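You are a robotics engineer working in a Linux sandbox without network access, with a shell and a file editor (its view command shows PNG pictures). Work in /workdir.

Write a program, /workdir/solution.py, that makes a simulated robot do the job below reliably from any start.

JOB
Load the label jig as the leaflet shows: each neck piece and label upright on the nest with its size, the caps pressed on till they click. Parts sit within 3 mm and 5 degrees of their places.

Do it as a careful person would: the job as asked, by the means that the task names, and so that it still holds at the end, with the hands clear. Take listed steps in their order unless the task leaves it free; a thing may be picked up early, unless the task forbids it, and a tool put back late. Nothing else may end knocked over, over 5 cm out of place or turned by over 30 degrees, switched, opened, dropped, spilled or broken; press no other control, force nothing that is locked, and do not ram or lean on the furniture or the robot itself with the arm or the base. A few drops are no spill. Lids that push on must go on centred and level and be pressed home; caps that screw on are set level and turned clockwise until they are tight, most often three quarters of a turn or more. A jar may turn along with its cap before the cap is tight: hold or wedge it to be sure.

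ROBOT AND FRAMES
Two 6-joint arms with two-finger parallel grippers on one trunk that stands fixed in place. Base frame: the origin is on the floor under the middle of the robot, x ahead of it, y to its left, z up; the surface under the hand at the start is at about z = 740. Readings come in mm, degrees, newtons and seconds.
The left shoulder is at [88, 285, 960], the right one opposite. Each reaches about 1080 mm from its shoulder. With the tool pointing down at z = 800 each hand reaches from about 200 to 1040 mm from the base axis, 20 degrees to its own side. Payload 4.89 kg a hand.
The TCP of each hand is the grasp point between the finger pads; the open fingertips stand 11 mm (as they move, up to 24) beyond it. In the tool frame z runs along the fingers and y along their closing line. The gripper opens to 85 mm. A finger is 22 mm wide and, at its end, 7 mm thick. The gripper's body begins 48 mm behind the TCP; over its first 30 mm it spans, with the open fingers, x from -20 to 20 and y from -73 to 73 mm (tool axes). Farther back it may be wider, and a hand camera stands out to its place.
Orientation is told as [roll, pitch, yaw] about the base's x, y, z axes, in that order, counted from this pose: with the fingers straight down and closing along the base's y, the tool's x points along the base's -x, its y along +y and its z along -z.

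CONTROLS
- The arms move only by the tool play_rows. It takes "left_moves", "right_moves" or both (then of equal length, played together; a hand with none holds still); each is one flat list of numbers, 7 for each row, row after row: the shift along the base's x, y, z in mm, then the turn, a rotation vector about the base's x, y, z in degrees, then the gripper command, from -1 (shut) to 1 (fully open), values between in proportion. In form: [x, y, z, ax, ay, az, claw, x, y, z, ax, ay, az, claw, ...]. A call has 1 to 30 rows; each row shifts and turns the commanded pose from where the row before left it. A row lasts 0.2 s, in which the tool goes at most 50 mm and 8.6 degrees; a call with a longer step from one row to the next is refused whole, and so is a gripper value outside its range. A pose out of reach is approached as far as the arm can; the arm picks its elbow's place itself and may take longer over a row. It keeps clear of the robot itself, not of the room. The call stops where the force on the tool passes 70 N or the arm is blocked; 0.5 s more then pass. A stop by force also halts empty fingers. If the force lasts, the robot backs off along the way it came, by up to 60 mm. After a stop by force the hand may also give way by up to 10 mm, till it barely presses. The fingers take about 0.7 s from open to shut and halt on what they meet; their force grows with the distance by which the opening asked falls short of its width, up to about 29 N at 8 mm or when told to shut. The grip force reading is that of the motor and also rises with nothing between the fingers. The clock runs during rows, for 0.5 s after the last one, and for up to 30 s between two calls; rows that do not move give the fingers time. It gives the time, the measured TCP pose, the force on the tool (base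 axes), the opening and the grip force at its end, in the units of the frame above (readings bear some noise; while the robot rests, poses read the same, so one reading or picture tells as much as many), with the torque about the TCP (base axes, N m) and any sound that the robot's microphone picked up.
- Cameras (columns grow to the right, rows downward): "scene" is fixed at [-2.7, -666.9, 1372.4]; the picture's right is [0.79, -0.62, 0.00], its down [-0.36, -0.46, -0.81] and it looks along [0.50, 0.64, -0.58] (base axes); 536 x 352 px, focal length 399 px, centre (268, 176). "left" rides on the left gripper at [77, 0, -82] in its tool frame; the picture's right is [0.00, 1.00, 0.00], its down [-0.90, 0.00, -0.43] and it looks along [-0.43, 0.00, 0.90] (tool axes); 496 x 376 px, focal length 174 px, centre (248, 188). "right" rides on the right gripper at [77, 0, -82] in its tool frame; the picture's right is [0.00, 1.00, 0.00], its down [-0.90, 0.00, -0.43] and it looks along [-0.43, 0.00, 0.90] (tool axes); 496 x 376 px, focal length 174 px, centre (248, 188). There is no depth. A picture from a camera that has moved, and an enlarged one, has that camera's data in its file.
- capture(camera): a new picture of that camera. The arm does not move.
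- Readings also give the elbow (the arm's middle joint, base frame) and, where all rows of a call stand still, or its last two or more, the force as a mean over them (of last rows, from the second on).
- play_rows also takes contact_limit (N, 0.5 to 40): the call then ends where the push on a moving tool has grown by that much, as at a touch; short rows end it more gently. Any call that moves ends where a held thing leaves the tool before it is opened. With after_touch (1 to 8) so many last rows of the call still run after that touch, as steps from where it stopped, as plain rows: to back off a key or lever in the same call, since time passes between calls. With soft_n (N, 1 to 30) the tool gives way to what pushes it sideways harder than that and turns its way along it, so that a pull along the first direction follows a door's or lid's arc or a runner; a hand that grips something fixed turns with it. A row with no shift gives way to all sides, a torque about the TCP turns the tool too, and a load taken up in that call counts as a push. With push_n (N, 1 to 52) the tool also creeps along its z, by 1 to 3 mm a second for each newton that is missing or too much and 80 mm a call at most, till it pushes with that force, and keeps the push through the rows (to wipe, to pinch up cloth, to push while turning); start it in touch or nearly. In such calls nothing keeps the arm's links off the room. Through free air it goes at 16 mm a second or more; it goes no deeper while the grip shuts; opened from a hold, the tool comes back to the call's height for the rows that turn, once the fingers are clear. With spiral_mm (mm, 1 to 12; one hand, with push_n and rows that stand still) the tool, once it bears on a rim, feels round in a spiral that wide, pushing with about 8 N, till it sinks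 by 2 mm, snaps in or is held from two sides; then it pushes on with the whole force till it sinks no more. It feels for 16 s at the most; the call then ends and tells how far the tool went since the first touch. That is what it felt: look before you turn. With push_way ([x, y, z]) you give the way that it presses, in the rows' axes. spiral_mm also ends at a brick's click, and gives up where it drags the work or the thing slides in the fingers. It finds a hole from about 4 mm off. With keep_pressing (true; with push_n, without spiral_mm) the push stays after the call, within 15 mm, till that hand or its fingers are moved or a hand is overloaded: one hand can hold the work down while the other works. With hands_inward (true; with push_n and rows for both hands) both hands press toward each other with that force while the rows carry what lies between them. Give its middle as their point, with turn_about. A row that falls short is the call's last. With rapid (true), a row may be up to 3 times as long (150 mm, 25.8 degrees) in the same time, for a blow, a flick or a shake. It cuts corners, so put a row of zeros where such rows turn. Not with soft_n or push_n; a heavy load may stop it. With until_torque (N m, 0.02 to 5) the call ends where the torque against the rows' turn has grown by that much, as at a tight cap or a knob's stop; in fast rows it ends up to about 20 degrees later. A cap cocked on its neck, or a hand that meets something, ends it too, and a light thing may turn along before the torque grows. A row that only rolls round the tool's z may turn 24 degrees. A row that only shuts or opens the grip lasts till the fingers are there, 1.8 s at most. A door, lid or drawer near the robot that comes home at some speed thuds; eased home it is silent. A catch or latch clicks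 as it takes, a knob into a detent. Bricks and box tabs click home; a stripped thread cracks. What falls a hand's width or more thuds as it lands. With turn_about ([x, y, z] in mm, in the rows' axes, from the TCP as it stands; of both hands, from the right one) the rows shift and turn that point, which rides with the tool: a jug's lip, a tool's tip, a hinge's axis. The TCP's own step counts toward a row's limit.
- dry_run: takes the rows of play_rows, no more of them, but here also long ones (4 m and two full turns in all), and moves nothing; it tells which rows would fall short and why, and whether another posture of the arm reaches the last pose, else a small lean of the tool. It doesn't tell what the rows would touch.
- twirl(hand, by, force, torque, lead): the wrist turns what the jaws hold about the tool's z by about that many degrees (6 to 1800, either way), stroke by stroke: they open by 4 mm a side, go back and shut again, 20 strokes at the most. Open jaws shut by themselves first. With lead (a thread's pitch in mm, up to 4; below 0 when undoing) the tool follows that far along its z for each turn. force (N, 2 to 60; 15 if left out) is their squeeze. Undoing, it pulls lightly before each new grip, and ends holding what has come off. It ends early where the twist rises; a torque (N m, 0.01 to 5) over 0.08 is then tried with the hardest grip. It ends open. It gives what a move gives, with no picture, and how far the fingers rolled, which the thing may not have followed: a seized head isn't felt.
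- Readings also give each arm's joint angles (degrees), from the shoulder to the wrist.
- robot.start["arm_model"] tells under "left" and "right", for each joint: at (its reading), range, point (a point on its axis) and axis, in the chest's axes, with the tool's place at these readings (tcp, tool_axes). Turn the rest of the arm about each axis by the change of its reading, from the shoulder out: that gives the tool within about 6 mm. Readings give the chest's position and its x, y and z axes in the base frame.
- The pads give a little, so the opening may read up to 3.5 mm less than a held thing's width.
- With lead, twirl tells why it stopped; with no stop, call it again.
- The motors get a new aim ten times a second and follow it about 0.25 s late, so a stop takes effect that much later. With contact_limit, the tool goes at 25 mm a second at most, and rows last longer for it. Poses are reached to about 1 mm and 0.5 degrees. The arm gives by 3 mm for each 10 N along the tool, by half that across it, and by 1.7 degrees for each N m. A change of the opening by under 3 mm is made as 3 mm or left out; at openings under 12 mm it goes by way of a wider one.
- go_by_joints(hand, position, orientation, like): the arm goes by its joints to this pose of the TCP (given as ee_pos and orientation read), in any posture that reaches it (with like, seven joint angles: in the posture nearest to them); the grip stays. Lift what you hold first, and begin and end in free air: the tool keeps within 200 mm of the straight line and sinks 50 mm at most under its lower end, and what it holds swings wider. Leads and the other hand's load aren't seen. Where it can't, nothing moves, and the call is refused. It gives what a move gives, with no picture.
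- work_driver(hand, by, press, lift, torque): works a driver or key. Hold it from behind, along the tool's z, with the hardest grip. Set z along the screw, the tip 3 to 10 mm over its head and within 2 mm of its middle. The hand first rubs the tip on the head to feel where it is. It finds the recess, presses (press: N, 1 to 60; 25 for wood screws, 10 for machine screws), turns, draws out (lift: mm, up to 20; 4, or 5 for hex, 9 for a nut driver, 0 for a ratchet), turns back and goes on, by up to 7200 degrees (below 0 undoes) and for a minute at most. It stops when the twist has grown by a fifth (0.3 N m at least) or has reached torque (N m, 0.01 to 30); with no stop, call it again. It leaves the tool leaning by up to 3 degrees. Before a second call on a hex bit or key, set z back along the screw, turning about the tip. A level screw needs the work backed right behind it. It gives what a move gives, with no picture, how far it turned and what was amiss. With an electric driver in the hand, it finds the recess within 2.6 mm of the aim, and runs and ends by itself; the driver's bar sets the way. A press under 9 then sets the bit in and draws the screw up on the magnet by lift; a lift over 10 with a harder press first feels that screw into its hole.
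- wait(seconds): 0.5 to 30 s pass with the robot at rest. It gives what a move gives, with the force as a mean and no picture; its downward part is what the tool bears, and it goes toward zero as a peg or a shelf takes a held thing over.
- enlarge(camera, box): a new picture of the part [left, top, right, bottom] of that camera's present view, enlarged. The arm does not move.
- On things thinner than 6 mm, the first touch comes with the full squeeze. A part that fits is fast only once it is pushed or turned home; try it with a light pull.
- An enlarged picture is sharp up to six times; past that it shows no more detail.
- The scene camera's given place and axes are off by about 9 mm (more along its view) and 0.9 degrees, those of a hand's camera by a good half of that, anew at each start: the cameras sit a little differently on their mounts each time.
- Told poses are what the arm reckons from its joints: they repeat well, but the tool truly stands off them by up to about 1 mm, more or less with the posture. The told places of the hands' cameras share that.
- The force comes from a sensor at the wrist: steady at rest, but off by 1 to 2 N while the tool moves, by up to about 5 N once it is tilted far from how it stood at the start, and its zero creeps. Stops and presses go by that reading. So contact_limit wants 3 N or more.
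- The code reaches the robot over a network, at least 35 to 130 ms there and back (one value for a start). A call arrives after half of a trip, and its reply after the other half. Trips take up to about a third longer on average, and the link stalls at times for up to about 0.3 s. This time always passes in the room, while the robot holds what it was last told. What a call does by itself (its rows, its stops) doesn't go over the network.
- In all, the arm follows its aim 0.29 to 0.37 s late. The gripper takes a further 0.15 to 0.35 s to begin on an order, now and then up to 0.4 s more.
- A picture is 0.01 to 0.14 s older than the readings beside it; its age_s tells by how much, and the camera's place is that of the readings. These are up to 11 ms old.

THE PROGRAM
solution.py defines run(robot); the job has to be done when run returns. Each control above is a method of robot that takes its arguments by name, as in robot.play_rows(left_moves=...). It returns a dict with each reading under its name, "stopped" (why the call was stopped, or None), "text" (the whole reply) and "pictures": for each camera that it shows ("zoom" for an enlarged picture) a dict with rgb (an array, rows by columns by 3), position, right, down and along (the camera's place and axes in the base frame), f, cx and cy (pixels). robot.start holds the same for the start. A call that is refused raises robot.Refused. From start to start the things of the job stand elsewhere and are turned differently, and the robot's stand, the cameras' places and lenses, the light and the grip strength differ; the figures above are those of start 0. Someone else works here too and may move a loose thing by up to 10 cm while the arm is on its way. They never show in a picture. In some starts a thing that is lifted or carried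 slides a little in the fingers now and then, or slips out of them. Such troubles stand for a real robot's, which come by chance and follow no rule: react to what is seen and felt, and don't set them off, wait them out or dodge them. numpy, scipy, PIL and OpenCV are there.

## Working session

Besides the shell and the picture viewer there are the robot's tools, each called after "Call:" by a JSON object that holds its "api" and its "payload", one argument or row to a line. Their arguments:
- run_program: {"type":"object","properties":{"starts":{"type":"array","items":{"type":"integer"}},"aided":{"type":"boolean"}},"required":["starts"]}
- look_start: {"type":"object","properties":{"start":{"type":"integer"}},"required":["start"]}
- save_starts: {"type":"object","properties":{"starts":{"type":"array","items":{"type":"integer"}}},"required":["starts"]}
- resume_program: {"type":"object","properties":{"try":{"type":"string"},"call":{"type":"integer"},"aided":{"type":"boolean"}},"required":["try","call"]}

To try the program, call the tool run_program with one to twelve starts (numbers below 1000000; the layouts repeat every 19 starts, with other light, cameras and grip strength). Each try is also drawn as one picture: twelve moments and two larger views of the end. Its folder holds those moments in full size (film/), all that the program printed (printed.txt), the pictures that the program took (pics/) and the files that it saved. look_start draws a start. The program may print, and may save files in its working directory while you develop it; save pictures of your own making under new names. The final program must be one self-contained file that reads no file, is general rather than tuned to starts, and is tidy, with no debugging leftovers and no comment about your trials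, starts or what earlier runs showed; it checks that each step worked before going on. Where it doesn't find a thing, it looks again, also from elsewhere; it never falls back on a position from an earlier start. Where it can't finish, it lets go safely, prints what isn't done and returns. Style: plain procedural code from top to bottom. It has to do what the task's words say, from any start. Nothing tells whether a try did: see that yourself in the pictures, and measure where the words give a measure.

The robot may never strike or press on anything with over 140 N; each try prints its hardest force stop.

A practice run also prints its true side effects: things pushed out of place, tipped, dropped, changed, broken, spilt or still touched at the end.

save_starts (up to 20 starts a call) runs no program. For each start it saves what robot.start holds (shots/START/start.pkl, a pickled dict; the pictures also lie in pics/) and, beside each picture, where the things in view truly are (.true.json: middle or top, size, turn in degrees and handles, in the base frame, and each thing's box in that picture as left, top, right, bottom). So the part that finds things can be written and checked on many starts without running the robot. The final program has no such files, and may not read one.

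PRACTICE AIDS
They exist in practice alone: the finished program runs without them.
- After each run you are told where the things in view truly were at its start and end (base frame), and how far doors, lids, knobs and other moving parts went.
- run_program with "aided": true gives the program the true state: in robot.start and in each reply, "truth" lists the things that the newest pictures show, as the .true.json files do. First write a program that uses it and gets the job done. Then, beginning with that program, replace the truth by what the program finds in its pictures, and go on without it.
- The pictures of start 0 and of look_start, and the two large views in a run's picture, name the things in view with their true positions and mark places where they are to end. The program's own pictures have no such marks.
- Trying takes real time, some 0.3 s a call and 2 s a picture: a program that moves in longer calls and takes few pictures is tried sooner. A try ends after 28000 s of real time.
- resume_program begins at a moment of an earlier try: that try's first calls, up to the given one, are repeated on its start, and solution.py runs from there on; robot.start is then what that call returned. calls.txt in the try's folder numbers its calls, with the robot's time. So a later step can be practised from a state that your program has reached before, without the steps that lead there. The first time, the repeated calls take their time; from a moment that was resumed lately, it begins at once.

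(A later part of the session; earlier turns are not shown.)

```bash
cd /workdir && sed -n 1,420p solution.py
```

```text
"""Load the label jig: pads, neck pieces, window guides, clamp caps, labels.

Poses are 4 x 4 matrices in the base frame (mm). A hand's frame lies at its TCP, with z from the
fingertips to the wrist and y along the closing line. A part's frame lies in the middle of its
underside, with z up and y across the edges that the fingers pinch.
"""
import heapq
import itertools
import re

import cv2
import numpy as np
from scipy import ndimage
from scipy.optimize import least_squares
from scipy.spatial.transform import Rotation

SIDE = {"left": 1, "right": -1}
SIZE_HUES = {"S": 47, "M": 218, "L": 3, "XL": 130}

# The jig, in its own frame: origin in the middle of its top, x away from the robot.
TABLE_Z = 740.0
PLATE_HEIGHT = 12.0
STICKERS = [(8, 60), (8, -60), (-82, 60), (-82, -60)]
STICKER_TO_NEST = 44.0
STICKER_TO_WINDOW = 43.0
LANE_X = 6.0
POST_Y = 124.0
POST_TOP = 22.0
NEST_WALLS = [(0, 56.1, 20, 1.5), (30.1, 40, 1.5, 8), (-30.1, 40, 1.5, 8)]

# The trays, each in its own frame on its top: half sizes, and the middles and half sizes of their rests.
TRAY_HALF = (165, 134.5)
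TRAY_BESIDE_JIG = (-35, 295, -4)
RESTS = {"left": [(x, y, 14.5, 35) for x in (39.5, 122.5) for y in (-68, 68)],
         "right": [(x, 98, 7, 20) for x in (-95, -25, 45, 115)]
         + [(x, y, 5, 15) for x in (-105, 105) for y in (-30, -105)]}

CAMERA_IN_HAND = np.array([-77.0, 0.0, 82.0])
WIDE_BOX = [112, 0, 384, 206]
SAFE_Z = 826.0
STILL = [0.0] * 6

world = {}


class Trouble(Exception):
    """A step that could not be done."""


# ---------------------------------------------------------------- poses

def pose(x=0.0, y=0.0, z=0.0, yaw=0.0, pitch=0.0, roll=0.0):
    T = np.eye(4)
    T[:3, :3] = Rotation.from_euler("xyz", [roll, pitch, yaw], degrees=True).as_matrix()
    T[:3, 3] = x, y, z
    return T


def inverse(T):
    return np.linalg.inv(T)


def carry(T, points):
    """Points of the frame T, or of each in a stack of frames, told in the frame that T is told in."""
    shift = T[:3, 3] if T.ndim == 2 else T[:, None, :3, 3]
    return np.asarray(points, float) @ np.swapaxes(T[..., :3, :3], -1, -2) + shift


def yaw_of(T):
    return float(np.degrees(np.arctan2(T[1, 0], T[0, 0])))


def pitch_of(T):
    return float(np.degrees(np.arcsin(np.clip(-T[2, 0], -1, 1))))


def tilt_of(T):
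    return float(np.degrees(np.arccos(np.clip(T[2, 2], -1, 1))))


def wrap(angle, period=360):
    return (angle + period / 2) % period - period / 2


def raised(T, by):
    return pose(z=by) @ T


def at_height(T, z):
    return raised(T, z - T[2, 3])


def levelled(T):
    return pose(*T[:3, 3], yaw_of(T))


def apart(A, B):
    """Level distance between two poses."""
    return float(np.hypot(*(A[:2, 3] - B[:2, 3])))


# ---------------------------------------------------------------- moving

def reading(hand, name):
    return world["reply"][hand + "_" + name]


def hand_pose(hand):
    roll, pitch, yaw = reading(hand, "orientation")
    return pose(*reading(hand, "ee_pos"), yaw, pitch, roll)


def finger_reach(gap):
    """How far the fingertips stand beyond the TCP at this opening."""
    return float(np.interp(gap, [0, 18, 30, 40, 50, 60, 70, 85],
                           [24.2, 24.5, 23.8, 22.7, 21.2, 19.1, 16.4, 11.2]))


def rows_between(A, B, step, turn_step=8):
    """Equal rows from A to B. A long turn about the vertical goes by way of yaw 0."""
    swing = yaw_of(B) - yaw_of(A)
    if abs(swing) > 170:
        middle = pose(*(A[:3, 3] + B[:3, 3]) / 2, yaw_of(A) + swing / 2, (pitch_of(A) + pitch_of(B)) / 2)
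        return rows_between(A, middle, step, turn_step) + rows_between(middle, B, step, turn_step)
    shift = B[:3, 3] - A[:3, 3]
    turn = Rotation.from_matrix(B[:3, :3] @ A[:3, :3].T).as_rotvec(degrees=True)
    count = int(max(1, np.ceil(np.linalg.norm(shift) / step), np.ceil(np.linalg.norm(turn) / turn_step)))
    return [[*(shift / count), *(turn / count)]] * count


def rows_through(hand, waypoints, step, turn_step=8):
    starts = [hand_pose(hand), *waypoints]
    return [row for A, B in zip(starts, waypoints) for row in rows_between(A, B, step, turn_step)]


def with_claw(hand, rows):
    claw = np.clip(world["gap"][hand] / 42.5 - 1, -1, 1)
    return {hand + "_moves": [float(v) for row in rows for v in (*row, claw)]}


def play(hand, rows, **options):
    """Play rows of six numbers at the hand's present opening. Tells why they stopped, if they did."""
    for first in range(0, len(rows), 30):
        reply = world["reply"] = world["robot"].play_rows(**with_claw(hand, rows[first:first + 30]), **options)
        world["clicks"] += bool(re.search(r"heard[^\n]*(snap|click)", reply["text"]))
        if reply["stopped"]:
            world["slipped"] |= "left the tool" in reply["stopped"]
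            return reply["stopped"]
    return None


def move(hand, *waypoints, step=45, **options):
    """Go in straight lines through the waypoints. Tells why it stopped, if it did."""
    return play(hand, rows_through(hand, waypoints, step) + [STILL], **options)


def set_gap(hand, gap):
    world["gap"][hand] = gap
    play(hand, [STILL] * 2)


def rise(hand, by):
    return move(hand, raised(hand_pose(hand), by), step=20)


def lower(hand, goal, beyond=0.0, step=2.5, force=4):
    """Go down gently to the goal and beyond it till something is touched. Tells how high over the goal it ended."""
    move(hand, raised(goal, 5), raised(goal, -beyond), step=step, contact_limit=force)
    return hand_pose(hand)[2, 3] - goal[2, 3]


def hand_hull(gap):
    """Balls (x, y, z, radius) that stand for the hand at this opening."""
    tip = -finger_reach(gap)
    fingers = [(x, side * (gap / 2 + out), z, 0) for side in (-1, 1) for x in np.linspace(-11, 11, 5)
               for z in np.arange(tip, 20, 6) for out in (0, 7 if z < tip + 9 else 16)]
    body = [(0, y, z, 20) for y in np.linspace(-1, 1, 5) * (gap / 2 + 11) for z in (45, 70)]
    wrist = [(0, 0, z, 50) for z in range(135, 300, 40)]
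    return np.array(fingers + body + wrist + [(*CAMERA_IN_HAND, 28), (-45, 0, 100, 28)])


def solid(T, x, y, z, doubt=0.5):
    """A box that spans these ranges of the frame T; doubt is how much smaller the thing may be."""
    ranges = np.array([x, y, z], float)
    middle, half = T @ pose(*ranges.mean(1)), np.ptp(ranges, axis=1) / 2
    return dict(into=inverse(middle), half=half, top=middle[2, 3] + abs(middle[2, :3]) @ half, doubt=doubt)


def block(T, x, y, half_x, half_y, height, doubt=0.5):
    """A box that stands on the plane z = 0 of the frame T."""
    return solid(T, (x - half_x, x + half_x), (y - half_y, y + half_y), (0, height), doubt)


def clearances(G, hull, solids):
    """How far the hand at G stays from each solid."""
    into = np.array([box["into"] for box in solids]).reshape(-1, 4, 4) @ G
    halves = np.array([box["half"] for box in solids]).reshape(-1, 3, 1)
    outside = abs(into[:, :3, :3] @ hull[:, :3].T + into[:, :3, 3:]) - halves
    return (np.linalg.norm(np.maximum(outside, 0), axis=1) + np.minimum(outside.max(1), 0) - hull[:, 3]).min(1)


def fits(G, hull, solids):
    return all(clearances(G, hull, solids) > [-box["doubt"] for box in solids])


def terrain(solids):
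    """A map of how high the solids reach, a mm to the pixel."""
    heights = np.zeros((1200, 1800), np.float32)
    for box in sorted(solids, key=lambda box: box["top"]):
        corners = carry(inverse(box["into"]), list(itertools.product(*zip(-box["half"], box["half"]))))
        hull = cv2.convexHull(np.round(corners[:, 1::-1] + [900, 0]).astype(np.int32))
        cv2.fillConvexPoly(heights, hull, float(box["top"]))
    return heights


def ground(heights, points):
    """How high the map is under each point."""
    rows, columns = np.round(points[..., 0]).astype(int), np.round(points[..., 1]).astype(int) + 900
    return heights[rows.clip(0, 1199), columns.clip(0, 1799)]


def short_rows(hand, rows):
    """The numbers of the rows that the arm could not follow."""
    text = world["robot"].dry_run(**with_claw(hand, rows))["text"]
    return [int(n) for n in re.findall(r"\d+", text.split("(")[0])] if "short" in text else []


def route(hand, *goals):
    """Waypoints that lead up to a safe height, across, and down through the goals; None if there is no way."""
    here, hull = hand_pose(hand), hand_hull(world["gap"][hand])
    long_load = world["held"] is not None and world["held"]["kind"] == "guide"
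    for height in (SAFE_Z + 24 * long_load, SAFE_Z + 90):
        up, over = (at_height(T, max(T[2, 3], height)) for T in (here, goals[0]))
        moved, turned = up.copy(), over.copy()
        moved[:3, 3], turned[:3, 3] = over[:3, 3], up[:3, 3]
        ascent = [up] if up[2, 3] > here[2, 3] + 1 else []
        descent = goals[1:] if np.allclose(over, goals[0]) else goals
        for across in ([over], [moved, over], [turned, over]):
            waypoints = [*ascent, *across, *descent]
            rows = rows_through(hand, waypoints, 200, 40)
            short = short_rows(hand, rows) if len(rows) <= 30 else [0]
            if len(rows) in short:
                return None
            if not short and all(fits(G, hull, world["furniture"]) for G in poses_along(here, rows)):
                return waypoints
    return None


def poses_along(T, rows):
    for row in rows:
        T = T.copy()
        T[:3, :3] = Rotation.from_rotvec(row[3:], degrees=True).as_matrix() @ T[:3, :3]
        T[:3, 3] += row[:3]
        yield T


def travel(hand, goal, gap=None):
    """Go to the goal by a safe way, and to the opening meanwhile."""
    waypoints = route(hand, goal)
    if not waypoints:
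        raise Trouble(f"the {hand} hand does not reach {np.round(goal[:3, 3])}")
    if gap is not None:
        world["gap"][hand] = gap
    stopped = move(hand, *waypoints)
    if stopped or np.linalg.norm(hand_pose(hand)[:3, 3] - goal[:3, 3]) > 6:
        raise Trouble(f"the {hand} hand stopped on its way ({stopped or 'it fell short'})")


def park(hand):
    travel(hand, pose(430, world["room"][1, 3] + SIDE[hand] * 400, 1020))


# ---------------------------------------------------------------- pictures

def mounted(picture, mount):
    """The camera's pose, corrected by its mount's error (mm, then degrees, in camera axes)."""
    T = np.eye(4)
    T[:3, :3] = np.stack([picture["right"], picture["down"], picture["along"]], 1)
    T[:3, 3] = picture["position"]
    return T @ pose(*mount[:3], mount[5], mount[4], mount[3])


def make_view(picture, camera):
    rgb = np.asarray(picture["rgb"], np.float32) / world["white"][camera]
    view = dict(picture, rgb=rgb, T=mounted(picture, world["mount"][camera]), hand=None)
    if camera in SIDE:
        view.update(hand=hand_pose(camera), gap=reading(camera, "finger_gap"))
    view["free"] = free_pixels(view)
    return view


def project(view, points):
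    local = (np.asarray(points, float) - view["T"][:3, 3]) @ view["T"][:3, :3]
    depth = np.maximum(local[..., 2:], 1e-3)
    return local[..., :2] / depth * view["f"] + [view["cx"] - 0.5, view["cy"] - 0.5]


def free_pixels(view):
    """Where the hand's own fingers and body do not hide the scene."""
    free = np.ones(view["rgb"].shape[:2], np.uint8)
    if view["hand"] is not None:
        inner, tip = view["gap"] / 2 - 1, -finger_reach(view["gap"]) - 1.5
        boxes = [((-22, 40), (-75, 75), (47, 60))]
        for s in (-1, 1):
            boxes.append(((-13, 13), (s * inner, s * (inner + 11)), (tip, 20)))
            boxes.append(((-13, 13), (s * inner, s * (inner + 17)), (tip + 9, 20)))
            boxes.append(((-20, 20), (s * 0.85 * inner, s * 80), (tip + 36, 50)))
        for box in boxes:
            corners = project(view, carry(view["hand"], list(itertools.product(*box))))
            cv2.fillConvexPoly(free, cv2.convexHull(np.round(corners).astype(np.int32)), 0)
    return free.astype(np.float32)


def look(hand, box=WIDE_BOX):
    picture = world["robot"].enlarge(camera=hand, box=[float(v) for v in box])["pictures"]["zoom"]
    return make_view(picture, hand)


def look_at(hand, points, margin=12):
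    """An enlarged picture of the smallest part of the camera's view that holds the points."""
    whole = world["lens"][hand]
    whole = dict(whole, T=hand_pose(hand) @ whole["in_hand"] @ pose(*world["mount"][hand][:3]))
    height, width = whole["rgb"].shape[:2]
    pixels = project(whole, points)
    low = np.clip(pixels.min(0) - margin, 0, [width, height])
    high = np.clip(pixels.max(0) + margin, 0, [width, height])
    half = np.array([width, height]) / 2 * np.clip(max((high - low) / [width, height]), 1 / 6, 0.98)
    middle = np.clip((low + high) / 2, half, [width, height] - half)
    return look(hand, [*(middle - half), *(middle + half)])


def sample(image, pixels):
    pixels = np.asarray(pixels, np.float32)
    return cv2.remap(image, pixels[..., 0], pixels[..., 1], cv2.INTER_LINEAR)


def grid(half, grain):
    return np.arange(-round(half / grain), round(half / grain) + 1) * grain


def top_view(view, frame, half_x, half_y, grain):
    """The plane z = 0 of the frame as seen from above: colours, where they are valid, and places."""
    x, y = np.meshgrid(grid(half_x, grain), grid(half_y, grain), indexing="ij")
    places = carry(frame, np.stack([x, y, 0 * x], -1))
    pixels = project(view, places)
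    return sample(view["rgb"], pixels), sample(view["free"], pixels) > 0.99, places


def hue_saturation(rgb):
    hsv = cv2.cvtColor(np.asarray(rgb, np.float32), cv2.COLOR_RGB2HSV)
    return hsv[..., 0], hsv[..., 1]


def ramp(value, low, high):
    return np.clip((value - low) / (high - low), 0, 1)


def in_box(x, y, half_x, half_y):
    return (abs(x) <= half_x) & (abs(y) <= half_y)


def search(likeness, frame, grain, pattern, radius, yaws, least, spacing):
    """Scores and poses, best first, where a top view matches a pattern.

    pattern(x, y) gives the area that should be alike and the area that should not.
    """
    x, y = np.meshgrid(grid(radius, grain), grid(radius, grain), indexing="ij")
    best = np.full(likeness.shape, -1.0, np.float32)
    best_yaw = np.zeros(likeness.shape)
    for yaw in yaws:
        c, s = np.cos(np.radians(yaw)), np.sin(np.radians(yaw))
        alike, unlike = pattern(c * x + s * y, c * y - s * x)
        kernel = (alike / alike.sum() - unlike / unlike.sum()).astype(np.float32)
        score = cv2.filter2D(likeness.astype(np.float32), -1, kernel, borderType=cv2.BORDER_CONSTANT)
        best_yaw[score > best] = yaw
        best = np.maximum(best, score)
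    i, j = np.indices(best.shape)
    x, y = (i - (best.shape[0] - 1) / 2) * grain, (j - (best.shape[1] - 1) / 2) * grain
    found = []
    while best.max() > least and len(found) < 16:
        peak = np.unravel_index(best.argmax(), best.shape)
        found.append((float(best[peak]), frame @ pose(x[peak], y[peak], 0, best_yaw[peak])))
        best[np.hypot(x - x[peak], y - y[peak]) < spacing] = -1
    return found


def camera_over(target, distance, yaw=0.0, pitch=0.0, roll=0.0):
    """The hand's pose that has the target in the middle of the wide picture."""
    T = pose(0, 0, 0, yaw, pitch, roll)
    sight = np.array([0.02, 0.0, -1.0])
    T[:3, 3] = np.asarray(target) - T[:3, :3] @ (CAMERA_IN_HAND + distance * sight)
    return T


def stand_over(hand, point, distance):
    """Bring the camera over the point, higher or leaning if need be. Tells whether it got there."""
    for more, pitch in ((0, 0), (0, 12), (60, 0), (60, 20), (120, 0)):
        goal = camera_over(point, distance + more, 0, pitch)
        if route(hand, goal):
            travel(hand, goal, gap=85)
            return True
    return False


# ---------------------------------------------------------------- the jig and the cameras' mounts

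def size_of(rgb):
    """The size that the colourful ones among these pixels stand for, or None."""
    hue, saturation = hue_saturation(np.reshape(rgb, (-1, 1, 3)))
    shares = {size: np.mean((abs(wrap(hue - tone)) < 26) & (saturation > 0.2)) for size, tone in SIZE_HUES.items()}
    size = max(shares, key=shares.get)
    return size if shares[size] > 0.25 else None


def plate_pattern(x, y):
    stickers = sum(in_box(x - sx, y - sy, 9, 25) for sx, sy in STICKERS)
    return stickers, in_box(x + 25, y, 68, 115) & ~(stickers > 0)


def spot_plate(view):
```

```bash
cd /workdir && sed -n 420,900p solution.py
```

```text
def spot_plate(view):
    """The jig's rough pose and the size that each nest's sticker names, or None."""
    area = pose(550, 0, TABLE_Z + PLATE_HEIGHT)
    rgb, valid, _ = top_view(view, area, 350, 500, 2.5)
    colourful = ramp(hue_saturation(rgb)[1], 0.2, 0.4) * valid
    for _, plate in search(colourful, area, 2.5, plate_pattern, 150, range(-60, 61, 3), 0.4, 100):
        sizes = [size_of(top_view(view, plate @ pose(*at), 6, 22, 1)[0]) for at in STICKERS]
        if set(sizes) == set(SIZE_HUES):
            return plate, sizes
    return None


def find_plate():
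    """Look for the jig with all cameras, from several places if need be."""
    for x, y in ((480, 230), (600, 230), (380, 230), (520, 450)):
        for hand in SIDE:
            travel(hand, pose(x, SIDE[hand] * y, 1080), gap=85)
        for camera in ("left", "right", "scene"):
            found = spot_plate(make_view(world["robot"].capture(camera=camera)["pictures"][camera], camera))
            if found:
                return found
    raise Trouble("the jig was not found")


def has_colour(rgb, index):
    """Which pixels have the colour of a nest's sticker."""
    hue, saturation = hue_saturation(rgb)
    return (abs(wrap(hue - SIZE_HUES[world["sizes"][index]])) < 24) & (saturation > 0.3)


def sticker_middle(view, plate, index, within=28):
    """The middle of a nest's sticker, if the view shows all of it so near to where it should be."""
    grain = 0.3 if within < 50 else 0.6
    rgb, valid, places = top_view(view, plate @ pose(*STICKERS[index]), 9 + within, 25 + within, grain)
    inner = ndimage.binary_erosion(np.ones_like(valid))
    labels, _ = ndimage.label(has_colour(rgb, index) & valid)
    for label in np.nonzero(np.bincount(labels.ravel())[1:] > 450 / grain ** 2)[0] + 1:
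        rows, columns = np.nonzero(labels == label)
        hull = cv2.convexHull(np.stack([columns, rows], 1).astype(np.int32))
        patch = cv2.fillConvexPoly(np.zeros(labels.shape, np.uint8), hull, 1) > 0
        short, long = sorted(np.array(cv2.minAreaRect(hull)[1]) * grain)
        whole = abs(long / short - 50 / 18) < 0.3 and abs(long - 50) < 10
        if whole and (valid & inner)[ndimage.binary_dilation(patch, iterations=3)].all():
            return places[patch].mean(0)
    return None


def calibrate(hand, plate):
    """Look at the jig from several sides to learn the camera's mount and where this hand finds the jig."""
    travel(hand, camera_over(carry(plate, [-37, 0, 0]), 260, yaw_of(plate), 5))
    views = [look(hand)]
    plate, world["sizes"] = spot_plate(views[0]) or (plate, world["sizes"])
    for aside, distance, *turn in ((0, 185, 90, 15, 0), (0, 185, 0, 28, 0), (110, 200, 0, 0, 0), (0, 170, 0, 0, 0),
                                   (-110, 200, 0, 0, 0), (0, 185, -90, 15, 0), (0, 240, -90, 0, 0),
                                   (0, 200, 0, 10, 18 * SIDE[hand])):
        turn[0] += yaw_of(plate)
        travel(hand, camera_over(carry(plate, [-37, aside, 0]), distance, *turn))
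        views.append(look_at(hand, carry(plate, list(itertools.product((-100, 26), (-95, 95), [0])))))
    bare, _, _ = top_view(views[0], plate, 90, 130, 2)
    bare = bare[(bare.max(-1) < 235) & (bare.min(-1) > 60)]
    white = np.median(bare / bare.mean(-1, keepdims=True), 0)
    world["white"][hand] = white
    views = [dict(view, rgb=view["rgb"] / white) for view in views]
    guess = [0] * 6 + [*plate[:3, 3], yaw_of(plate)]
    for _ in range(2):
        views = [dict(view, T=mounted(view, guess[:6])) for view in views]
        seen = []
        for view, index in itertools.product(views, range(4)):
            middle = sticker_middle(view, pose(*guess[6:]), index)
            if middle is not None:
                seen.append((view, index, project(view, middle)))
        if len(seen) < 14:
            raise Trouble(f"the {hand} camera sees too little of the jig")

        def misfit(v):
            return np.concatenate([
                project(dict(view, T=mounted(view, v[:6])), carry(pose(*v[6:]), [*STICKERS[index], 0])) - pixel
                for view, index, pixel in seen])
        guess = least_squares(misfit, guess, loss="soft_l1", f_scale=0.5).x
    if np.median(abs(misfit(guess))) > 1:
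        raise Trouble(f"the {hand} camera's views of the jig do not agree")
    world["mount"][hand] = guess[:6]
    world["plate"][hand] = pose(*guess[6:])


def jig_in_place(view, plate):
    """Whether the view shows a corner of a sticker just where it should be."""
    x, y = np.meshgrid(grid(5.5, 0.5), grid(5.5, 0.5), indexing="ij")
    for index, side, end in itertools.product(range(4), (-1, 1), (-1, 1)):
        rgb, valid, _ = top_view(view, plate @ pose(*STICKERS[index]) @ pose(9 * side, 25 * end), 5.5, 5.5, 0.5)
        coloured, outward = has_colour(rgb, index), np.maximum(x * side, y * end)
        if valid.all() and coloured[outward < -1.2].mean() > 0.9 and coloured[outward > 1.2].mean() < 0.04:
            return True
    return False


def follow_jig(hand):
    """Make sure that the jig still stands where it did, and find it anew if not. Tells whether the hand moved."""
    plate = world["plate"][hand]
    known = carry(plate, [(*at, 0) for at in STICKERS])
    if jig_in_place(look_at(hand, known, 45), plate):
        return False
    for aside, distance in ((0, 260), (-110, 320), (110, 320), (0, 400)):
        travel(hand, camera_over(known.mean(0) + [0, aside, 0], distance))
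        view = look(hand)
        middles = [sticker_middle(view, plate, index, 140) for index in range(4)]
        pairs = np.array([(a, b) for a, b in zip(known, middles) if b is not None])
        if len(pairs) < 2:
            continue
        moved = least_squares(lambda v: (carry(pose(*v[:2], 0, v[2]), pairs[:, 0]) - pairs[:, 1]).ravel(), [0] * 3)
        if abs(moved.fun).max() < 1:
            if abs(pairs[:, 0] - pairs[:, 1]).max() > 1.2:
                shift = pose(*moved.x[:2], 0, moved.x[2])
                world["plate"] = {name: shift @ T for name, T in world["plate"].items()}
                for part in world["parts"]:
                    if part["place"] is not None:
                        part["T"] = shift @ part["T"]
            return True
    raise Trouble("the jig is no longer to be seen")


def mark_room(room):
    """Mark out the leaflet's stand, the cloth and the bin; room is where the jig belongs between the trays."""
    stand = room @ pose(150, 0, -PLATE_HEIGHT, pitch=30)
    world.update(room=room, furniture=[solid(stand, (0, 100), (-330, 330), (0, 70), 32),
                                       solid(stand, (0, 100), (-330, 330), (70, 290), 12),
                                       solid(room, (-5, 150), (-700, -420), (-12, 65), 12),
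                                       solid(room, (155, 450), (-700, -395), (-12, 130), 12)])


def learn_jig():
    """Find the jig and calibrate both hands on it."""
    for _ in range(3):
        plate, world["sizes"] = find_plate()
        if not world["furniture"]:
            mark_room(plate)
        try:
            for hand, other in (("right", "left"), ("left", "right")):
                park(other)
                calibrate(hand, plate)
            if apart(*world["plate"].values()) < 5:
                return
        except Trouble as trouble:
            print(f"Trying again: {trouble}.")
    raise Trouble("the jig could not be measured")


def begin(robot):
    """Set up what is known at the start."""
    world.clear()
    world.update(robot=robot, reply=robot.start, gap=dict(left=85, right=85), room=pose(), plate={}, tray={}, lens={},
                 furniture=[], parts=[], tried=[], failed=[], held=None, slipped=False, lost_at=None,
                 false=[], clicks=0, clicked=set())
    world["mount"] = {camera: np.zeros(6) for camera in ("left", "right", "scene")}
    world["white"] = {camera: np.ones(3, np.float32) for camera in ("left", "right", "scene")}
    for hand in SIDE:
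        picture = robot.start["pictures"][hand]
        world["lens"][hand] = dict(picture, in_hand=inverse(hand_pose(hand)) @ mounted(picture, np.zeros(6)))


# ---------------------------------------------------------------- what the parts look like

PAD_HALF = (54.1, 28.05)
NECK_HALF_WIDTH = {"S": 47.5, "M": 49.0, "L": 50.5, "XL": 52.0, None: 49.75}
LABEL_HALF_LENGTH = {"S": 28.1, "M": 28.4, "L": 28.7, "XL": 29.0, None: 28.55}
CAP_RADIUS, CAP_HEIGHT = 9.0, 17.0

# The boxes that each kind of part fills: x and y of the middle, half length, half width, height.
BULK = {"pad": [(0, 0, 54, 28, 8)], "neck piece": [(0, 0, 50, 27, 1.5)], "cap": [(0, 0, 8.5, 8.5, 17)],
        "label": [(0, 0, 29, 14, 0.5)],
        "guide": [(0, 19.6, 135, 2.4, 3), (0, -19.6, 135, 2.4, 3), (0, 0, 28, 22, 3), (113.5, 0, 21.5, 22, 3),
                  (-113.5, 0, 21.5, 22, 3), (0, 0, 15, 7, 21)]}
LOOSE_SLACK = (10, 10, 8, 10, 6, 8)


def redness(rgb):
    return ramp(rgb[..., 0] / (rgb[..., 1] + 3), 1.45, 2.1)


def oliveness(rgb):
    red, green, blue = np.moveaxis(rgb + 1, -1, 0)
    return np.minimum(ramp(green / red, 0.8, 0.97), ramp(green / blue, 1.15, 1.55))


def darkness(rgb, width):
    """How much darker each pixel is than what lies round it, for things narrower than width pixels."""
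    value = rgb.max(-1).astype(np.float32)
    around = cv2.morphologyEx(value, cv2.MORPH_CLOSE, np.ones((int(width) | 1,) * 2, np.uint8))
    return 1 - (value + 1) / (around + 1)


def without_holes(image, width):
    disc = cv2.getStructuringElement(cv2.MORPH_ELLIPSE, (int(width) | 1,) * 2)
    return cv2.morphologyEx(image.astype(np.float32), cv2.MORPH_CLOSE, disc)


def likeness(kind, rgb, grain):
    """How much each pixel, grain mm wide, looks like a part of this kind."""
    if kind == "tray":
        return ramp(hue_saturation(rgb)[1], 0.15, 0.35)
    if kind == "pad":
        return redness(rgb)
    if kind == "neck piece":
        return without_holes(oliveness(rgb), 6 / grain)
    if kind == "cap":
        return -np.log(rgb.max(-1) + 15)
    return darkness(rgb, max(3, 5 / grain)) * (4.5 if kind == "guide" else 2.2)


def in_neck(x, y, grown):
    inside = np.hypot(x / (50 + grown), (y - 27) / (54 + grown)) <= 1
    return inside & (y <= 20 + grown + 7 * (x / 50) ** 2)


def tray_pattern(x, y):
    inside = in_box(x, y, *TRAY_HALF)
    return inside & ~in_box(x, y, *np.subtract(TRAY_HALF, 16)), in_box(x, y, *np.add(TRAY_HALF, 16)) & ~inside


def pad_pattern(x, y):
    return in_box(x, y, 53, 27), in_box(x, y, 62, 36) & ~in_box(x, y, 56, 30)


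def neck_pattern(x, y):
    return in_neck(x, y, -1), in_neck(x, y, 8) & ~in_neck(x, y, 2)


def label_pattern(x, y):
    return in_box(x, y, 27, 13), in_box(x, y, 36, 22) & ~in_box(x, y, 31, 17)


def knob_pattern(x, y):
    return in_box(x, y, 15, 6.5), in_box(x, y, 28, 18) & ~in_box(x, y, 22, 12)


def cap_pattern(x, y):
    return np.hypot(x, y) < 8, abs(np.hypot(x, y) - 18) < 2.5


# For each kind: its pattern, the pattern's radius, the turns to try, the height of the pattern over
# the underside, the least score of a find and the least distance between two parts.
SEARCH = {
    "pad": (pad_pattern, 74, range(0, 180, 4), 7, 0.55, 45),
    "neck piece": (neck_pattern, 70, range(0, 360, 5), 1.5, 0.55, 35),
    "guide": (knob_pattern, 34, range(0, 180, 4), 13, 0.72, 30),
    "cap": (cap_pattern, 22, [0], 9, 0.4, 15),
    "label": (label_pattern, 44, range(0, 180, 5), 0, 0.25, 32),
}


def spot(view, kind, centre, half):
    """Rough poses, best first, of the parts of a kind that lie within half of the centre and as high."""
    pattern, radius, yaws, height, least, spacing = SEARCH[kind]
    frame = pose(*centre[:2], centre[2] + height)
    grain = 1.0 if kind in ("guide", "label") else 1.5
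    rgb, valid, _ = top_view(view, frame, half + radius, half + radius, grain)
    if kind == "label":
        contrast = np.interp(np.linalg.norm(view["T"][:3, 3] - centre) / view["f"], [0.4, 1], [0.45, 0.2])
        alike = ramp(darkness(rgb, 5 / grain), contrast / 5, contrast) * valid
    elif kind in ("guide", "cap"):
        alike = ramp(darkness(rgb, 45 / grain), 0.25, 0.6) * ramp(np.ptp(rgb, axis=-1), 60, 30) * valid
    else:
        alike = likeness(kind, rgb, grain) * valid
    found = search(alike, frame, grain, pattern, radius, yaws, least, spacing)
    return [raised(T, -height) for _, T in found if apart(T, frame) < half * 1.42]


def trace(corners, spacing, closed=True):
    """Points along a chain of corners, and the chain's direction at each."""
    corners = np.asarray(corners, float)
    points, tangents = [], []
    for a, b in zip(corners, np.roll(corners, -1, 0) if closed else corners[1:]):
        length = np.linalg.norm(b - a)
        count = max(1, round(length / spacing))
        points += [a + (b - a) * (i + 0.5) / count for i in range(count)]
        tangents += [(b - a) / length] * count
    return np.array(points), np.array(tangents)


def oblong(x0, x1, half_y, z, spacing):
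    """The sides of an oblong, anticlockwise and short of its corners."""
    points, tangents = trace([(x0, -half_y, z), (x1, -half_y, z), (x1, half_y, z), (x0, half_y, z)], spacing)
    keep = np.maximum(half_y - abs(points[:, 1]), np.minimum(points[:, 0] - x0, x1 - points[:, 0])) > 2.5
    return points[keep], tangents[keep]


def outline(kind, size, view, T):
    """The part's outline in this view as points and directions in its own frame."""
    if kind == "tray":
        return oblong(-TRAY_HALF[0], *TRAY_HALF, 0, 5)
    if kind == "label":
        return oblong(2.1 - LABEL_HALF_LENGTH[size], LABEL_HALF_LENGTH[size] - 2.1, 12.15, 0.3, 1.5)
    if kind == "guide":
        windows = oblong(27.85, 92.15, 17.2, 3, 3), oblong(-92.15, -27.85, 17.2, 3, 3)
        return [np.concatenate(both) for both in zip(*windows)]
    if kind == "cap":
        angles = np.radians(np.arange(0, 360, 7.5))
        body = np.array([(r * np.cos(a), r * np.sin(a), z) for a in angles
                         for r, z in ((CAP_RADIUS, 0), (CAP_RADIUS, 15), (8.4, 16.4), (7, CAP_HEIGHT))])
        hull = cv2.convexHull(project(view, carry(T, body)).astype(np.float32), clockwise=True, returnPoints=False)
        return trace(body[hull.ravel()], 0.7)
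    if kind == "pad":
        squeezed = min(PAD_HALF[1], view["gap"] / 2)
        (points, tangents), height, rounding = oblong(-PAD_HALF[0], PAD_HALF[0], squeezed, 0, 3), 8.0, 2.4
    else:
        half = NECK_HALF_WIDTH[size]
        rim = [(-half * np.cos(a), 27 - 54 * np.sin(a), 0) for a in np.linspace(0.04, np.pi - 0.04, 50)]
        hem = [(half * u, 20 + 7 * u * u, 0) for u in np.linspace(0.94, -0.94, 40)]
        points, tangents = (np.concatenate(both) for both in zip(trace(rim, 3, False), trace(hem, 3, False)))
        height, rounding = 1.5, 0.75
    outward = np.cross(tangents, [0, 0, 1])
    sight = carry(inverse(T), view["T"][:3, 3]) - points
    slant = np.arctan2((sight * outward).sum(1), sight[:, 2])
    points[:, 2] = np.where(slant > 0, rounding, height - rounding) - rounding * np.sin(slant)
    return points - outward * (rounding * (1 - np.cos(slant)))[:, None], tangents


def find_edges(view, image, T, points, tangents, reach, line):
    """Look across the outline, reach mm either way, for its edge or for the middle of its dark line.

    Gives the points that are in sight against a background unlike the part, the pixel found for each,
    the direction across, the mm in a pixel, and whether anything was found there.
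    """
    pixels = project(view, carry(T, points))
    along = project(view, carry(T, points + 0.1 * tangents)) - pixels
    across = along[:, ::-1] * [-1, 1] / (np.linalg.norm(along, axis=1, keepdims=True) + 1e-9)
    scale = (carry(T, points) - view["T"][:3, 3]) @ view["T"][:3, 2] / view["f"]
    offsets = grid(reach / np.median(scale) + 4, 0.5)
    rays = pixels[:, None] + across[:, None] * offsets[None, :, None]
    seen = sample(view["free"], rays).min(1) > 0.99
    if line:
        strength = ndimage.gaussian_filter1d(sample(image, rays), max(1.5, 0.9 / np.median(scale)), axis=1)
    else:
        strength = -8 * ndimage.gaussian_filter1d(sample(image, rays), 2.5, axis=1, order=1)
        seen &= sample(image, rays[:, -4:]).mean(1) < 0.5
    rows = np.arange(len(points))
    nearness = 1 - 0.4 * (offsets / offsets[-1]) ** 2
    peak = (strength * nearness)[:, 7:-7].argmax(1) + 7
    near = peak[:, None] + np.arange(-6, 7)
    if line:
        weights = np.maximum(strength[rows[:, None], near] - 0.7 * strength[rows, peak][:, None], 1e-6)
        shift = (weights * offsets[near]).sum(1) / weights.sum(1)
    else:
        colours = sample(view["rgb"], rays)[rows[:, None], near]
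        step = colours[:, :2].mean(1) - colours[:, -2:].mean(1)
        inside = ((colours - colours[:, -2:].mean(1)[:, None]) * step[:, None]).sum(-1) / (
            (step ** 2).sum(-1, keepdims=True) + 1e-6)
        shift = offsets[peak] + (np.clip(inside, 0, 1).sum(1) - 6.5) * 0.5
    found = strength[rows, peak] > 0.25
    return [v[seen] for v in (points, pixels + across * shift[:, None], across, scale, found)]


def fit(views, kind, size, T, slack, in_sight=0.6):
    """Refine a part's pose from its outline. slack: how far (mm, degrees) x, y, z, yaw, pitch, roll may be off.

    Gives the pose and the share of the outline in sight that the pictures bear out.
    """
    images = [likeness(kind, view["rgb"], np.linalg.norm(T[:3, 3] - view["T"][:3, 3]) / view["f"])
              for view in views]
    first, change = T, np.zeros(6)
    for reach in (min(6, max(slack[:3])), 3, 1.2):
        edges = [find_edges(view, image, T, *outline(kind, size, view, T), reach, kind in ("guide", "label"))
                 for view, image in zip(views, images)]
        found = np.concatenate([edge[4] for edge in edges])
        if found.sum() < 15:
            return first, 0.0

        def misfit(v):
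            return np.concatenate([
                ((project(view, carry(first @ pose(*v), points)) - pixels) * across).sum(1) * scale
                for view, (points, pixels, across, scale, _) in zip(views, edges)])[found]

        def cost(v):
            error = misfit(v) / (reach / 5)
            return np.concatenate([np.sign(error) * np.sqrt(np.log1p(error ** 2)) * 0.5, v / slack])
        change = least_squares(cost, change, x_scale=np.minimum(slack, 1)).x
        T = first @ pose(*change)
    whole = sum(len(outline(kind, size, view, T)[0]) for view in views)
    return T, float((abs(misfit(change)) < 0.5).sum() / max(len(found), in_sight * whole))


def best_fit(views, kind, size, starts, slack, in_sight=0.6):
    """The best of the fits from these poses; a good one ends the search."""
    best = starts[0], 0.0
    for start in starts:
        T, support = fit(views, kind, size, start, slack, in_sight)
        if support > best[1] + 0.03:
            best = T, support
        if support > 0.85:
            break
    return best


def marked_size(view, kind, T):
    """The size that the coloured mark on a neck piece or label names, or None."""
    mark = (pose(-38.5, 10.3, 1.5), 5.5, 5.5) if kind == "neck piece" else (pose(19.6, 0, 0.3), 4.5, 10)
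    rgb, valid, _ = top_view(view, T @ mark[0], *mark[1:], 0.4)
    if valid.mean() < 0.4:
        return None
    rgb = rgb[valid]
    if kind == "label":
        return size_of(rgb[rgb.max(-1) >= np.percentile(rgb.max(-1), 25)])
    cloth = np.median(hue_saturation(top_view(view, T @ pose(0, -5, 1.5), 20, 10, 1)[0])[1])
    hue, saturation = hue_saturation(rgb[:, None])
    return size_of(np.where((abs(hue - 55) < 35) & (saturation < 1.35 * cloth), 128, rgb))


def middle_of(part):
    return carry(part["T"], [0, 0, CAP_HEIGHT / 2 if part["kind"] == "cap" else 0])


def extent(kind):
    return np.max(BULK[kind], 0)[2:]


def look_at_part(hand, kind, T, around=12):
    x, y, z = extent(kind) + [around, around, 0]
    return look_at(hand, carry(T, list(itertools.product((-x, x), (-y, y), (0, z)))))


def bore_showing(views, T):
    """How much darker the bore is than its rim in the view that faces the cap's open end best; 0.2 if none does."""
    facing = [-carry(inverse(T), view["T"][:3, 3])[2] / np.linalg.norm(view["T"][:3, 3] - T[:3, 3]) for view in views]
    contrasts = []
    for view in (view for view, cosine in zip(views, facing) if cosine > max(0.2, 0.7 * max(facing))):
        value = top_view(view, T, 7, 7, 0.25)[0].max(-1)
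        radius = np.hypot(*np.meshgrid(grid(7, 0.25), grid(7, 0.25)))
        bore, rim = (np.percentile(value[ring], 30) + 1 for ring in (radius < 3.3, abs(radius - 6) < 1))
        contrasts.append(1 - bore / rim)
    return max(contrasts, default=0.2)


def fit_cap(views, middle):
    """The pose of a cap, whether it stands, lies or is upside down, and how well the views bear it out."""
    guesses = [(pose(*middle), (10, 10, 10, 0.01, 1, 1))]
    guesses += [(pose(*middle, yaw, 90), (10, 10, 10, 0.01, 5, 30)) for yaw in range(0, 180, 30)]
    T, support = max((fit(views, "cap", None, T @ pose(z=-CAP_HEIGHT / 2), slack) for T, slack in guesses),
                     key=lambda result: result[1])
    return max(T, T @ pose(z=CAP_HEIGHT, pitch=180), key=lambda T: bore_showing(views, T)), support


def recognise(view, kind, centre, half):
    """The part of this kind that the view shows best within half of the centre, or None."""
    found = []
    for T in spot(view, kind, centre, half)[:2]:
        size = None
        if kind == "cap":
            T, support = fit_cap([view], raised(T, CAP_HEIGHT / 2)[:3, 3])
        elif kind == "guide":
            T, support = best_fit([view], kind, None, [T @ pose(yaw=yaw) for yaw in (0, -4, 4, -8, 8)], LOOSE_SLACK)
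        elif kind == "pad":
            T, support = fit([view], kind, None, T, LOOSE_SLACK)
        else:
            starts = [T @ pose(*shift) for shift in ((0, 0), (4, 0), (-4, 0), (0, 4), (0, -4))]
            T, _ = best_fit([view], kind, None, starts, (10, 10, 1, 10, 1, 1))
            if kind == "label" and not marked_size(view, kind, T):
                T = T @ pose(yaw=180)
            size = marked_size(view, kind, T)
            T, support = fit([view], kind, size, T, LOOSE_SLACK) if size else (T, 0)
        if support > 0.35 and -15 < T[2, 3] - TABLE_Z < 60:
            found.append(dict(kind=kind, size=size, T=T, support=support, place=None))
        if support > 0.8:
            break
    return max(found, key=lambda part: part["support"], default=None)


def locate_tray(hand):
    """Measure where the tray on this hand's side stands, unless it is known and cannot be made out now."""
    x, y, z = TRAY_BESIDE_JIG
    tray = world["tray"].get(hand, world["plate"][hand] @ pose(x, SIDE[hand] * y, z))
    for distance in (340, 380, 440):
        if stand_over(hand, tray[:3, 3], distance):
            view = look(hand)
            rgb, valid, _ = top_view(view, tray, 330, 330, 3)
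            alike = np.where(valid, likeness("tray", rgb, 3), 0.5)
            found = search(alike, tray, 3, tray_pattern, 240, range(-30, 31, 2), 0.25, 200)
            tray = found[0][1] if found else tray
            measured, support = fit([view], "tray", None, tray, (10, 10, 0.01, 3, 0.01, 0.01))
            if support > 0.5:
                world["tray"][hand] = measured
                return
```

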